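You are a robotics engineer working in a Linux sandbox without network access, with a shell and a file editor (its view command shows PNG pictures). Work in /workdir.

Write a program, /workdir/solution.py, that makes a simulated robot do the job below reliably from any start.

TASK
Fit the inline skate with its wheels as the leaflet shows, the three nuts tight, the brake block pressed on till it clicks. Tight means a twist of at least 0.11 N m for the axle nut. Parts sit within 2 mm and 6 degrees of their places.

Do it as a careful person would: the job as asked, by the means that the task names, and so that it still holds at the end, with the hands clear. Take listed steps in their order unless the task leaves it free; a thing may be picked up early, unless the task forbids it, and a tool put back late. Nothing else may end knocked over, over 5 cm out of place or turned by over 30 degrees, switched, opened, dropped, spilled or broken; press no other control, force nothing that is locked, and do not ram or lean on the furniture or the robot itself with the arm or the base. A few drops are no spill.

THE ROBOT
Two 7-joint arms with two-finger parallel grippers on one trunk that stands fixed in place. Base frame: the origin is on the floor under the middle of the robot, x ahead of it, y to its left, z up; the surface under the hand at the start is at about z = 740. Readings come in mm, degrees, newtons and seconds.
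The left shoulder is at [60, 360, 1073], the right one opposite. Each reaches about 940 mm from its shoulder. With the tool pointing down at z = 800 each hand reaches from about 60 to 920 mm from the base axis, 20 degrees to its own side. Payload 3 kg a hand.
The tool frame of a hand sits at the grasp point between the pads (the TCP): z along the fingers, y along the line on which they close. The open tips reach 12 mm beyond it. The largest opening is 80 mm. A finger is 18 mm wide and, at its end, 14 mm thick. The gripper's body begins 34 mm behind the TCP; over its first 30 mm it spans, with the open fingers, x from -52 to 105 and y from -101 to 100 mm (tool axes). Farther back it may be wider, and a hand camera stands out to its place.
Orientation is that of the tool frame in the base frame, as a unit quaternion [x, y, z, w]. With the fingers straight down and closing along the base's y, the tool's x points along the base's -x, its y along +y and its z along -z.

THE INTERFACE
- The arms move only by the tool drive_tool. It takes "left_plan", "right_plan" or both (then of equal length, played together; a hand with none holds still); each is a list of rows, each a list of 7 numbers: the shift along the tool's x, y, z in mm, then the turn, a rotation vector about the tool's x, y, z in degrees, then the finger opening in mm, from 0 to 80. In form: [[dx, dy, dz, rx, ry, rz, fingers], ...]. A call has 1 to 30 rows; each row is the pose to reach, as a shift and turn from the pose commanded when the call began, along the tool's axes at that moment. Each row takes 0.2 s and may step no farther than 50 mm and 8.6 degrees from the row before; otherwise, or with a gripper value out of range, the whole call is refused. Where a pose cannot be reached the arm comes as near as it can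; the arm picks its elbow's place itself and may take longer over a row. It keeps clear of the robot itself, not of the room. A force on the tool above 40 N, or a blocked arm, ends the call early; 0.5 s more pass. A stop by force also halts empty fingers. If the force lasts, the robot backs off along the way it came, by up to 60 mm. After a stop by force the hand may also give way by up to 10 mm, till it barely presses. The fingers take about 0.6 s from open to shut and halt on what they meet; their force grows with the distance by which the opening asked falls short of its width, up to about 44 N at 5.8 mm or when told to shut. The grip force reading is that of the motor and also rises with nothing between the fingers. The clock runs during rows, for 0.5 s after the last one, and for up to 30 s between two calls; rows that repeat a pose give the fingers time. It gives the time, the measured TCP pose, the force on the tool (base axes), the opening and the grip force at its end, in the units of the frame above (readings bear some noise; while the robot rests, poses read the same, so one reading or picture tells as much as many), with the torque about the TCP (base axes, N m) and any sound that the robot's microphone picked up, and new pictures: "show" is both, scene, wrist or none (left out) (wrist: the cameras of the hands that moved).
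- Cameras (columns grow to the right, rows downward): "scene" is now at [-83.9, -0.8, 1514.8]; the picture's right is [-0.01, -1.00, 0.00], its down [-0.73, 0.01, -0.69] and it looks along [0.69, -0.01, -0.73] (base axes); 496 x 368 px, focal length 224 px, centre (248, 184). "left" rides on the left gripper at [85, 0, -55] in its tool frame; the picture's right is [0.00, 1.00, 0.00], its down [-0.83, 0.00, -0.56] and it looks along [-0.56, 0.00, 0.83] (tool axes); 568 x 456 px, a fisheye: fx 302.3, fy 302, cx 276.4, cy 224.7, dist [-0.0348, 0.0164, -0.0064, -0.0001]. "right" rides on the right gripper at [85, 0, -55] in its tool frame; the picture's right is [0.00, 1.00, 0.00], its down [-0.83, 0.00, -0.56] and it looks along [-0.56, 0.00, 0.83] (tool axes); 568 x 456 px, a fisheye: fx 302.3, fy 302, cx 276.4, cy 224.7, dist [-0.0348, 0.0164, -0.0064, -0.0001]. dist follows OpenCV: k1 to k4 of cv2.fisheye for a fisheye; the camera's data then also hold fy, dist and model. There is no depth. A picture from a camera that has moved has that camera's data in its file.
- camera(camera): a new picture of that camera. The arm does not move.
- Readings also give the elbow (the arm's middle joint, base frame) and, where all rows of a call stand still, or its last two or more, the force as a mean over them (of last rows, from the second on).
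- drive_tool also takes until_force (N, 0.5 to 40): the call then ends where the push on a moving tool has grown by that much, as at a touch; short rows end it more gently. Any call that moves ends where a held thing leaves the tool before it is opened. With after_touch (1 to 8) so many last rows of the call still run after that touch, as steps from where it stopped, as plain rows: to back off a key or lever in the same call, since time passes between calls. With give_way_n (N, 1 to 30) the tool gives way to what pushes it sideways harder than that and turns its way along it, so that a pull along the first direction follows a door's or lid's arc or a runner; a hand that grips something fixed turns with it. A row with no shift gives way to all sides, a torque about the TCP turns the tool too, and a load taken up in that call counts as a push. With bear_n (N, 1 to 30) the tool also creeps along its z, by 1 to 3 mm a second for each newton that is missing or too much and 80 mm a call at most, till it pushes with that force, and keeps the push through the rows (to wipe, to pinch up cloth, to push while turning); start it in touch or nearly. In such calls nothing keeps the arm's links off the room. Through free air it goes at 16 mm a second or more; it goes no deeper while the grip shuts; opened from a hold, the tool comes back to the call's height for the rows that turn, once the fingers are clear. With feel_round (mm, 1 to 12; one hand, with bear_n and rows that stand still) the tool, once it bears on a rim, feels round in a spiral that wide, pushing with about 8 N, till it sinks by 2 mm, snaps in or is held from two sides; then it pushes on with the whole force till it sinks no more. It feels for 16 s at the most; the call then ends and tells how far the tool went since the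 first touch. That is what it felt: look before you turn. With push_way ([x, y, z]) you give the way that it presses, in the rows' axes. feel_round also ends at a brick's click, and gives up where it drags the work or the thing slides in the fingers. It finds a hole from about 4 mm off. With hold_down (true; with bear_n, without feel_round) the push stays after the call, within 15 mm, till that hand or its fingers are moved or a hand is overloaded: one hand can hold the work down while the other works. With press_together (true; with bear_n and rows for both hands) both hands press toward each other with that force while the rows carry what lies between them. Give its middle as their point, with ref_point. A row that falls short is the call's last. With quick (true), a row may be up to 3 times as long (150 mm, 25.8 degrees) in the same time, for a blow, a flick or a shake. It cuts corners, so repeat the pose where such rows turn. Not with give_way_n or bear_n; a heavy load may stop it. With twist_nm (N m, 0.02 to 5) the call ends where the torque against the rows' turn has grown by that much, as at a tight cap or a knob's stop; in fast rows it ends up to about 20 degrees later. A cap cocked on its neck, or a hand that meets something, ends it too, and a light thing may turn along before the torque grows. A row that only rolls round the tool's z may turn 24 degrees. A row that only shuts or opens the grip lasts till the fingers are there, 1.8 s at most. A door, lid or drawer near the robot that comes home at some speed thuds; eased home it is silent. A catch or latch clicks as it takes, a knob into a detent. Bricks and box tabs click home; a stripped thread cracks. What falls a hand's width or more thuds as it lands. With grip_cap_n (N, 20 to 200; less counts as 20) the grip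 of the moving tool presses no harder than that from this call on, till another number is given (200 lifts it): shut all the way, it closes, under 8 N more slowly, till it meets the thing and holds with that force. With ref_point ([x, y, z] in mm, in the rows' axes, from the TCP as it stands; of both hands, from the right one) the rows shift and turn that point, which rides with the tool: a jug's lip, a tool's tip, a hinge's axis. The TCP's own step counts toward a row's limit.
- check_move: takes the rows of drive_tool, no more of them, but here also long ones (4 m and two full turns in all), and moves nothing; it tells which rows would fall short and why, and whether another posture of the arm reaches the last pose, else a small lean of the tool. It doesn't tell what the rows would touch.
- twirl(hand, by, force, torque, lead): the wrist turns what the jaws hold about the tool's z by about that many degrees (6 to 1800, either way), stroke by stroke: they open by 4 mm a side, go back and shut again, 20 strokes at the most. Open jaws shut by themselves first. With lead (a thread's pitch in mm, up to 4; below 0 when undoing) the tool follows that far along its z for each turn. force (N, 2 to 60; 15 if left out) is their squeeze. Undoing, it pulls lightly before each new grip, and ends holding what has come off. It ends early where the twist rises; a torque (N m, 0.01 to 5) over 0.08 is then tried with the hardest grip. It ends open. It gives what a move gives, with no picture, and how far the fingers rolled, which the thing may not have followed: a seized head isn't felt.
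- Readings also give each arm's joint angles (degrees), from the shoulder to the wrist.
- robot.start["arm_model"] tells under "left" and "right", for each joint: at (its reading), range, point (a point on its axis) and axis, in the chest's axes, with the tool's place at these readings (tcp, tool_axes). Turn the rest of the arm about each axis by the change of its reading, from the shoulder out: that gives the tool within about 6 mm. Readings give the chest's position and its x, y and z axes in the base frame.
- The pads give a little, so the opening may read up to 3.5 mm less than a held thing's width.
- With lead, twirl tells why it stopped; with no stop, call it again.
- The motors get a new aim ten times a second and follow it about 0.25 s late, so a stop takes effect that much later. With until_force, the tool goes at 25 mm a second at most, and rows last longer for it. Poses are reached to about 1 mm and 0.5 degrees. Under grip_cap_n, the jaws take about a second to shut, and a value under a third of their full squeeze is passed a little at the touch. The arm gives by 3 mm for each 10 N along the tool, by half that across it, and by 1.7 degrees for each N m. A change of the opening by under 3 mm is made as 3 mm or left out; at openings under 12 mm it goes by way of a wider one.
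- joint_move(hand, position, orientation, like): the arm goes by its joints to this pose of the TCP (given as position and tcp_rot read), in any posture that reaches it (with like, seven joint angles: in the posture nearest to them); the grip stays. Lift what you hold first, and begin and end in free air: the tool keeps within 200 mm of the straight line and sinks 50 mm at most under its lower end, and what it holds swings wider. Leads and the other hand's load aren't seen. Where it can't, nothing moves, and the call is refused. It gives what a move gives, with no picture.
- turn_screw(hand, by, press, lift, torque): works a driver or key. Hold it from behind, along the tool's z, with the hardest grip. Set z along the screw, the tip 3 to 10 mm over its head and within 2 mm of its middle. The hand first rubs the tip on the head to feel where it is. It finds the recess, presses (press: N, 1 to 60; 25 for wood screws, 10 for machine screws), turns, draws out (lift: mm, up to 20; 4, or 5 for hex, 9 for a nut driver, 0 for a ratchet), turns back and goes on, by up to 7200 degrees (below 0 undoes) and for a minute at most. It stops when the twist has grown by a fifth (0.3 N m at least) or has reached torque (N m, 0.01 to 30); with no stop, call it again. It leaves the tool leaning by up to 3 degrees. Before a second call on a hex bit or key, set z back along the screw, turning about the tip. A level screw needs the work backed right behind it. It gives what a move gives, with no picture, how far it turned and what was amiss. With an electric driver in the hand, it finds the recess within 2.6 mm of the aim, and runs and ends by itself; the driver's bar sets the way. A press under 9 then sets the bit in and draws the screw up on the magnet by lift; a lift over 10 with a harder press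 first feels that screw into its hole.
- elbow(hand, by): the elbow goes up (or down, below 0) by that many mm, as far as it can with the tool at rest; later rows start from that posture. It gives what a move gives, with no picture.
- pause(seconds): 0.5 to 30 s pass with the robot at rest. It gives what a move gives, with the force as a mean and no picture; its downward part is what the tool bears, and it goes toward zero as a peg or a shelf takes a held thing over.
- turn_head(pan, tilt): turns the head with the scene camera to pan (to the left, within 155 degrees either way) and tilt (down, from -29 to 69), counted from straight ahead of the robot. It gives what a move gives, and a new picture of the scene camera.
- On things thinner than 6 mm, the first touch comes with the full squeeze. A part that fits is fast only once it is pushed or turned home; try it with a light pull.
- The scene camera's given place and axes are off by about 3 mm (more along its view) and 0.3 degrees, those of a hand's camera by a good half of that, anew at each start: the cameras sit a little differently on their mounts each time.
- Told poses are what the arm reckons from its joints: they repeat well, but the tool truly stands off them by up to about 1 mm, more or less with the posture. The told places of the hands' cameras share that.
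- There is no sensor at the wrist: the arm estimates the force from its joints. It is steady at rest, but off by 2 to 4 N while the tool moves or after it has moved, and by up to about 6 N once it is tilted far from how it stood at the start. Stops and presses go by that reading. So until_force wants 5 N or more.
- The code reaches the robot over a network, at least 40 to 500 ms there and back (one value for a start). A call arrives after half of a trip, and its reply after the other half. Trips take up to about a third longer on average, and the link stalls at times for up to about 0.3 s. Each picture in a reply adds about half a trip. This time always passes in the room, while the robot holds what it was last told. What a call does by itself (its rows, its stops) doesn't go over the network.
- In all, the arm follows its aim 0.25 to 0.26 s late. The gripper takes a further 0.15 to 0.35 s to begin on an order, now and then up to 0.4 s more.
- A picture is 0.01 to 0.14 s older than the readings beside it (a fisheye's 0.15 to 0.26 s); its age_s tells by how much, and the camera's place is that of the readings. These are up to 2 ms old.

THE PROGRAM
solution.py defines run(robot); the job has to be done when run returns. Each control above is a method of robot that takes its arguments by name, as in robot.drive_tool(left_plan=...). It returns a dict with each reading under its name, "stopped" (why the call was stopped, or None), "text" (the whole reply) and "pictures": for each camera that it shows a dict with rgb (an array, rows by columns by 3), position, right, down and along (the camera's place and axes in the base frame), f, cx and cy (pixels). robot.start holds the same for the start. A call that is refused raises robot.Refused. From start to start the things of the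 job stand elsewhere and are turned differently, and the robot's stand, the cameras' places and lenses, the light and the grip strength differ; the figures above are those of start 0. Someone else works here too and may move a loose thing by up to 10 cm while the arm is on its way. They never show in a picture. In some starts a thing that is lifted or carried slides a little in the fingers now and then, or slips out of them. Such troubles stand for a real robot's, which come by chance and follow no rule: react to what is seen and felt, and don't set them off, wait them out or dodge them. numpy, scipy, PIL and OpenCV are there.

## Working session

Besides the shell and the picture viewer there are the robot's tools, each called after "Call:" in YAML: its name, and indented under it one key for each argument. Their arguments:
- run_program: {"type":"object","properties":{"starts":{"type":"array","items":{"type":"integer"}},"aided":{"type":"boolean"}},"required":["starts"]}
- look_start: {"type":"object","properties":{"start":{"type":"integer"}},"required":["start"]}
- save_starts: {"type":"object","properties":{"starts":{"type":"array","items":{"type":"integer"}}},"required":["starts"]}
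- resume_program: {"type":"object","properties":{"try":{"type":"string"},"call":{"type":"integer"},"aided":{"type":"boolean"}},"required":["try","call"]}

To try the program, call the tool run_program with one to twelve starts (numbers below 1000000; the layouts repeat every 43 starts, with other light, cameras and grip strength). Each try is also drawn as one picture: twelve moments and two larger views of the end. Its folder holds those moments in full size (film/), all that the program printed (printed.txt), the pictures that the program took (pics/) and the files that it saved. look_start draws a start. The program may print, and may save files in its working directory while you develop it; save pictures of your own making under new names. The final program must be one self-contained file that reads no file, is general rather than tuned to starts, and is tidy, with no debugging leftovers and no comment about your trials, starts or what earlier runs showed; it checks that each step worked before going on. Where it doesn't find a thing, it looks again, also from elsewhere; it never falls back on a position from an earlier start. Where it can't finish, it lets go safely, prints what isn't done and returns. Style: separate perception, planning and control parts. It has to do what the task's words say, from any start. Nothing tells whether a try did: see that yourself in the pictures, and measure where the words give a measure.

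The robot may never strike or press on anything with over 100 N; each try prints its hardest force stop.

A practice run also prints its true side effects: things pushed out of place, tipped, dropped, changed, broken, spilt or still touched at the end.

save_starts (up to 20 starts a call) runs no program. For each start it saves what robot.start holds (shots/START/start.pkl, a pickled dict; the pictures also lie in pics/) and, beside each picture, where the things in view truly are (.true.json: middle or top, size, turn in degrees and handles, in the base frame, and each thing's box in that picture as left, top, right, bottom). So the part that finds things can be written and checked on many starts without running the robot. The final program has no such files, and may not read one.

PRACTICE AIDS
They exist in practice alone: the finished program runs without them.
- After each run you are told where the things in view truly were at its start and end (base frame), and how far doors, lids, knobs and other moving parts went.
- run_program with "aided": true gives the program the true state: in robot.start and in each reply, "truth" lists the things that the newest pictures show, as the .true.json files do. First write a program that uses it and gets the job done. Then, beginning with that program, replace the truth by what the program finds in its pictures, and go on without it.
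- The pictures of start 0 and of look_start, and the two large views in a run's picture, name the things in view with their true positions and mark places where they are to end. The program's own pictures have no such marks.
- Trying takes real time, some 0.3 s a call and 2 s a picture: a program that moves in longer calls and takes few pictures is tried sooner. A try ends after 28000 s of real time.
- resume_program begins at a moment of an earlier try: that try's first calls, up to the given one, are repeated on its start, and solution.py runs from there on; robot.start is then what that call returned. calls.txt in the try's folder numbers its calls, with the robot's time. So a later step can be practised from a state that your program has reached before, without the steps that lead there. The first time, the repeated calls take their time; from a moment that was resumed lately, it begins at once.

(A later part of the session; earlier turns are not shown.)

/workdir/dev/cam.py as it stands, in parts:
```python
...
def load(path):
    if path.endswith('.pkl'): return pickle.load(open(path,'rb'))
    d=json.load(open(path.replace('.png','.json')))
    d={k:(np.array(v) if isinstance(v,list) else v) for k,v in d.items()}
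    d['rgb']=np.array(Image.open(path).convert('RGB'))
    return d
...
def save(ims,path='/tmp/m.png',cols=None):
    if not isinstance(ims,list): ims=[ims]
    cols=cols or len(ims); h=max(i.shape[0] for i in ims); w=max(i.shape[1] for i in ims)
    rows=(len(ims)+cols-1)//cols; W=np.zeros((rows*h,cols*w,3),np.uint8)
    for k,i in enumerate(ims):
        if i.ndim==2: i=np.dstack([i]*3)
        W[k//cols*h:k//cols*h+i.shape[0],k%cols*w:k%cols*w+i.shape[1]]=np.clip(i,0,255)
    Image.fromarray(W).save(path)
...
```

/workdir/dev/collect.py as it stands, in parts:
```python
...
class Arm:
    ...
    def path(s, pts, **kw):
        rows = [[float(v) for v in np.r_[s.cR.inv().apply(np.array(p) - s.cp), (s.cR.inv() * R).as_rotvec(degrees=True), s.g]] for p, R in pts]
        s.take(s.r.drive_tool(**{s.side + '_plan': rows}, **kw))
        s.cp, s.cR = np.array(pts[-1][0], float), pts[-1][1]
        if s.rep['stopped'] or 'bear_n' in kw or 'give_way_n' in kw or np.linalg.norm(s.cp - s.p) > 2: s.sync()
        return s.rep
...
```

View /tmp/m.png

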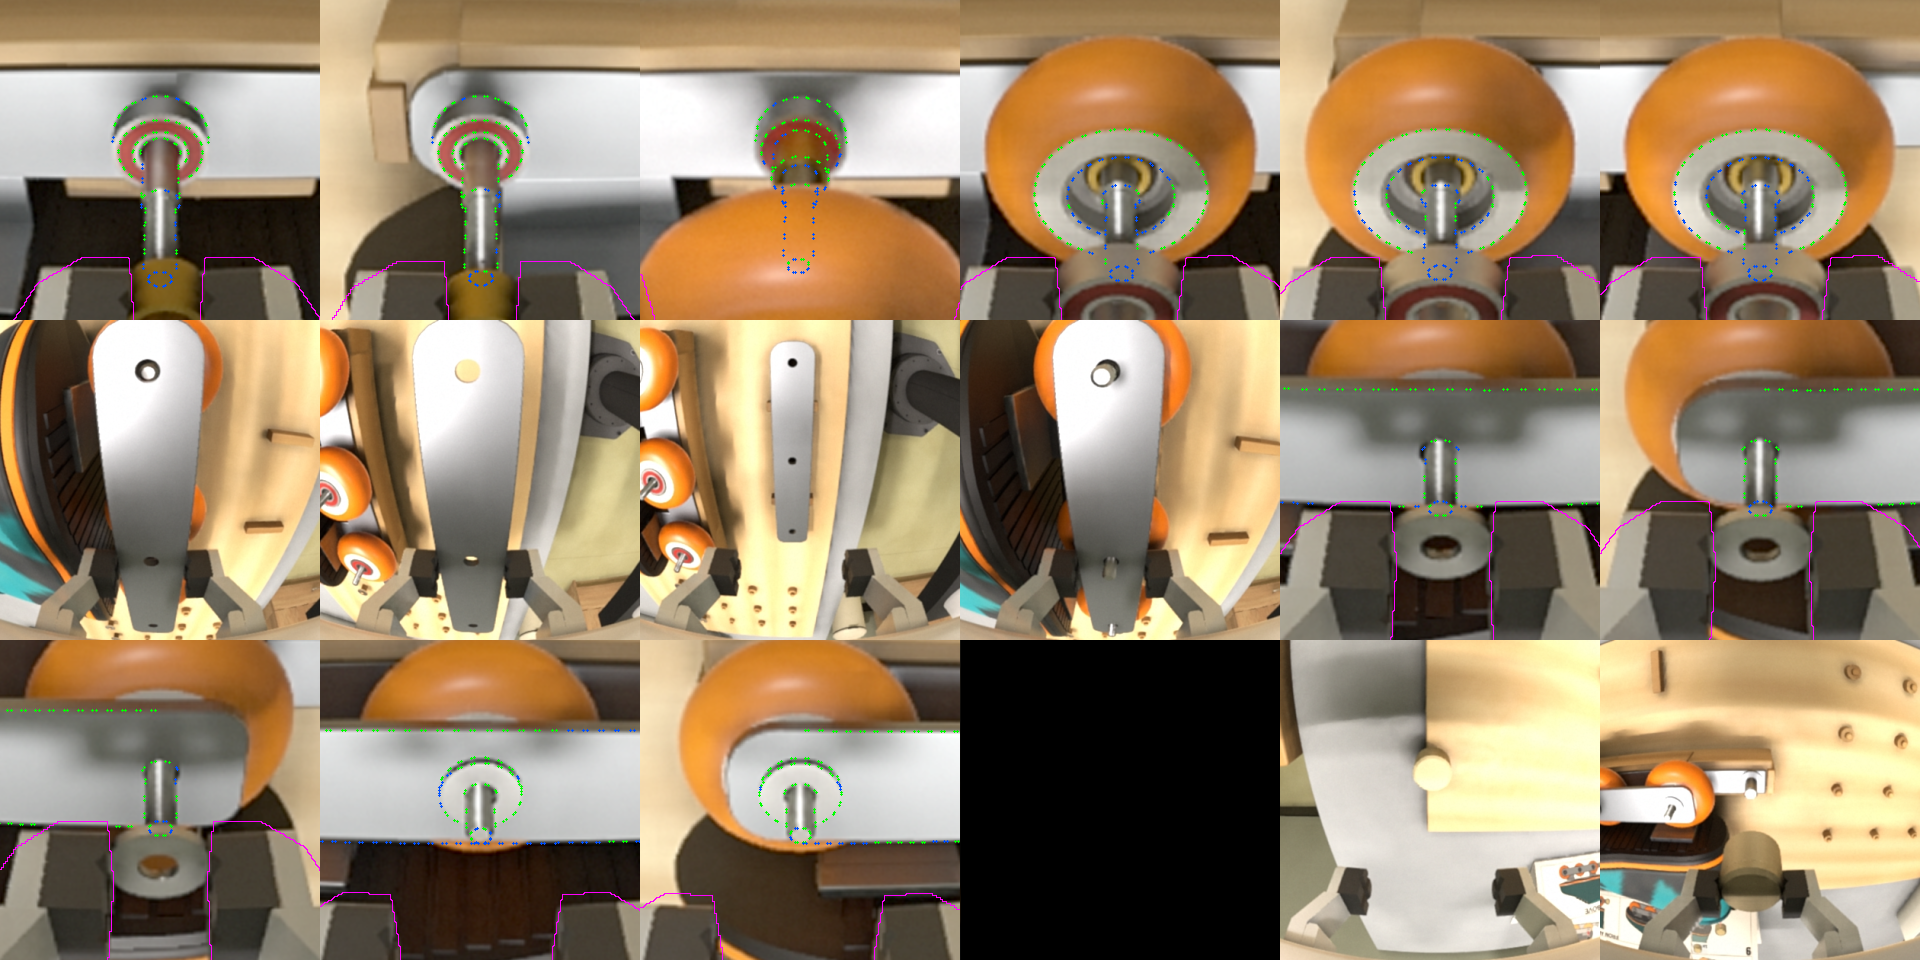

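```bash
cd /workdir/runs; for r in 015 016 017; do echo "== $r"; sed -n '/^def run/,$p' ${r}_start0/solution.py | cut -c1-230 | tail -n 26; done; cut -c1-420 016_start0/printed.txt | tail -n 14; grep -i -E "snap|click" 017_start0/printed.txt | cut -c1-400 | head -3
```

```text
== 015
def run(robot):
    L, R = Arm(robot, 'left'), Arm(robot, 'right')
    L.cR = R.cR = down()
    R.go([560, -380, 1000], down())
    for k, y in enumerate((0, -80, 80)):
        pick(L, [676, 225 + 65 * k, 774.5], 18, up=870)
        L.go([597, y, 870]); fine(L, [597, y, 851]); L.snap(f'hold{k}')
        L.go(L.cp - [0, 0, 24], step=4, until_force=5); L.log('touch')
        L.snap(f'in{k}')
        L.go(g=28, hold=1); L.log('open')
        L.go([597, y, 870]); L.snap(f'after{k}')
        print(truth(robot.camera(camera='left'), 'axle washer'))
    L.go([520, 300, 950])
    R.go([624, -286, 860], g=40); R.go([624, -286, 795]); R.snap('nover')
    pick(R, [624, -286, 770], 22, up=880); R.snap('nlift')
    R.go([597, 0, 880]); fine(R, [597, 0, 858]); R.snap('nabove')
    R.go(R.cp - [0, 0, 16], step=4, until_force=5); R.log('touch'); R.snap('ntouch')
    print(truth(robot.camera(camera='right'), 'axle nut'))
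    R.take(robot.twirl(hand='right', by=720, force=15, torque=0.15, lead=1.0)); R.sync(); R.log('twirl'); print(R.rep['text'])
    R.snap('ntw')
    print(truth(robot.camera(camera='right'), 'axle nut'))
== 016
def run(robot):
    L, R = Arm(robot, 'left'), Arm(robot, 'right')
    for i in range(4):
        R.take(robot.twirl(hand='right', by=720, force=15, torque=0.15, lead=1.0)); R.sync(); R.log('twirl'); print(extra(R.rep)); print(R.rep['text'].split('head pan')[1])
        R.snap(f'ntw{i}')
        print(truth(robot.camera(camera='right'), 'axle nut'))
        if R.rep.get('fingers rolled', 720) < 700: break
== 017
    pick(R, [*b, 779], 36, up=900); R.snap('blift')
    print(truth(robot.camera(camera='right'), 'brake block'))
    R.go([594, 138, 900]); R.log('over'); R.snap('bover')
    fine(R, [594, 138, 842]); R.snap('babove'); R.log('above')
    R.go(R.cp - [0, 0, 30], step=5, until_force=6); R.log('touch'); R.snap('btouch'); print(extra(R.rep))
    print(truth(robot.camera(camera='right'), 'brake block'))
    for f in (10, 18, 28):
        R.go(hold=8, bear_n=f, give_way_n=3); R.log('bear'); print(extra(R.rep))
        print(truth(robot.camera(camera='right'), 'brake block'))
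    R.snap('bin')
    R.go(g=42, hold=1); R.log('open')
    R.go([594, 138, 880], down()); R.snap('bafter')
    print(truth(robot.camera(camera='right'), 'brake block'))
    R.go(g=0, hold=1)
    R.go([594, 138, 840]);
    R.go(R.cp - [0, 0, 20], step=5, until_force=6); R.log('touch'); print(extra(R.rep))
    R.go(hold=8, bear_n=30, give_way_n=3); R.log('bear'); print(extra(R.rep))
    R.go([594, 138, 880], down(), g=50); R.snap('bafter2')
    print(truth(robot.camera(camera='right'), 'brake block'))
    import json
    for p in ([850, 138, 860], [870, 138, 860], [740, 138, 840]):
        for pitch in (0, 10, 20):
            Rt = down(0, pitch)
            rows = [[float(v) for v in np.r_[R.cR.inv().apply(np.array(p) - R.cp), (R.cR.inv() * Rt).as_rotvec(degrees=True), 50]]]
            c = robot.check_move(right_plan=rows)
            print(p, pitch, Rt.apply([0, 0, 1]), c)
{'stopped': None, 't': 661.3, 'stops so far': '1, the hardest at 65 N', 'fingers rolled': 720.0, 'strokes': 6}
, tilt: [-0.6, 46.6]
stops so far: 1, the hardest at 65 N
fingers rolled: 720.0
strokes: 6
[([598.0, -1.0, 829.0], 1), ([596.0, -243.0, 760.0], 0)]
twirl 685.9 [597.6  -0.8 841.5] [-1.5   0.62 81.23] F [0.  1.2 0.7] T [-0.07  0.07 -0.16] 33.7 0.1 the twist at the wrist rose to the torque asked for
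{'stopped': 'the twist at the wrist rose to the torque asked for', 't': 685.9, 'stops so far': '1, the hardest at 65 N', 'fingers rolled': 94.0, 'strokes': 4}
, tilt: [-0.6, 46.6]
stops so far: 1, the hardest at 65 N
fingers rolled: 94.0
strokes: 4
stopped: the twist at the wrist rose to the torque asked for
[([598.0, -1.0, 829.0], 1), ([596.0, -243.0, 760.0], 0)]
{'stopped': None, 't': 611.7, 'heard': 'snap', 'stops so far': '1, the hardest at 65 N'}
```

```bash
cd /workdir; cut -c1-330 runs/017_start0/printed.txt | head -n 22; cat > /tmp/v.py <<'E'
import sys,glob; sys.path.insert(0,'/workdir/dev')
from cam import *
ims=[]
for s in (0,2,7,14,5,15):
    p=load(glob.glob(f'/workdir/shots/{s}/pics/*scene.png')[0]); ims.append(cv2.resize(p['rgb'][60:290,40:460],None,fx=1.45,fy=1.45,interpolation=cv2.INTER_CUBIC))
save(ims,cols=3)
E
python3 /tmp/v.py
```

```text
pregrip 577.6 [ 706.9 -424.5  779.6] [-0.23  0.11  0.11] F [-1.8  0.3  2. ] T [ 0.06 -0.17  0.08] 50.3 0.1 None
grip 579.6 [ 706.9 -424.4  779.8] [-0.23  0.11  0.11] F [-1.9  0.3  2.3] T [ 0.07 -0.14  0.08] 28.1 43.6 None
lifted 581.8 [ 708.2 -423.9  899.8] [-0.11  0.23  0.11] F [-1.2  0.7 -1.5] T [ 0.04 -0.12 -0.18] 28.1 44.0 None
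[([708.0, -424.0, 885.0], 0)]
over 585.4 [593.7 138.5 899. ] [-0.23  0.11  0.11] F [-0.5  0.7 -0.1] T [-0.1   0.   -0.08] 28.1 44.2 None
above 591.7 [593.7 138.1 841.2] [-0.11  0.11  0.11] F [-0.1  1.4  1.2] T [ 0.07  0.06 -0.19] 32.6 43.9 None
touch 593.1 [593.4 138.  834.3] [-0.23  0.23  0.11] F [-0.7  0.1  0.7] T [ 0.06  0.04 -0.06] 32.6 43.6 stopped in row 3 (right hand): the force on the tool changed by as much as was asked; the commanded pose now lies on the row's line, as far along as the tool got
{'stopped': "stopped in row 3 (right hand): the force on the tool changed by as much as was asked; the commanded pose now lies on the row's line, as far along as the tool got", 't': 593.1, 'stops so far': '1, the hardest at 65 N', 'stopped in row 3 (right hand)': "the force on the tool changed by as much as was asked; the comman
[([593.0, 138.0, 819.0], 1)]
bear 596.1 [594.2 138.4 833.9] [-0.11  0.    0.11] F [-1.6 -2.3  8.8] T [-0.03  0.13 -0.03] 32.6 43.7 None
{'stopped': None, 't': 596.1, 'stops so far': '1, the hardest at 65 N'}
[([594.0, 138.0, 819.0], 3)]
bear 598.7 [594.3 138.1 827. ] [ 0.11 -0.46  0.11] F [-1.2  0.  15.9] T [-0.09 -0.05 -0.12] 32.6 44.0 None
{'stopped': None, 't': 598.7, 'stops so far': '1, the hardest at 65 N'}
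[([593.0, 138.0, 812.0], 8)]
bear 601.3 [593.8 138.1 825.2] [ 0.11 -0.8   0.23] F [-3.  -1.1 26.6] T [-0.15 -0.06 -0.09] 32.6 43.7 None
{'stopped': None, 't': 601.3, 'stops so far': '1, the hardest at 65 N'}
[([593.0, 138.0, 810.0], 6)]
open 603.6 [593.5 138.5 824.7] [ 0.11 -0.8   0.23] F [-1.6  2.1  1.3] T [-0.01 -0.08 -0.05] 42.2 0.1 None
[([592.0, 137.0, 804.0], 1)]
touch 609.3 [594.6 138.9 829.5] [-0.46  0.69  0.11] F [-0.7  0.2  2.5] T [ 0.03  0.03 -0.06] 0.0 33.8 stopped in row 4 (right hand): the force on the tool changed by as much as was asked; the commanded pose now lies on the row's line, as far along as the tool got
{'stopped': "stopped in row 4 (right hand): the force on the tool changed by as much as was asked; the commanded pose now lies on the row's line, as far along as the tool got", 't': 609.3, 'stops so far': '1, the hardest at 65 N', 'stopped in row 4 (right hand)': "the force on the tool changed by as much as was asked; the comman
```

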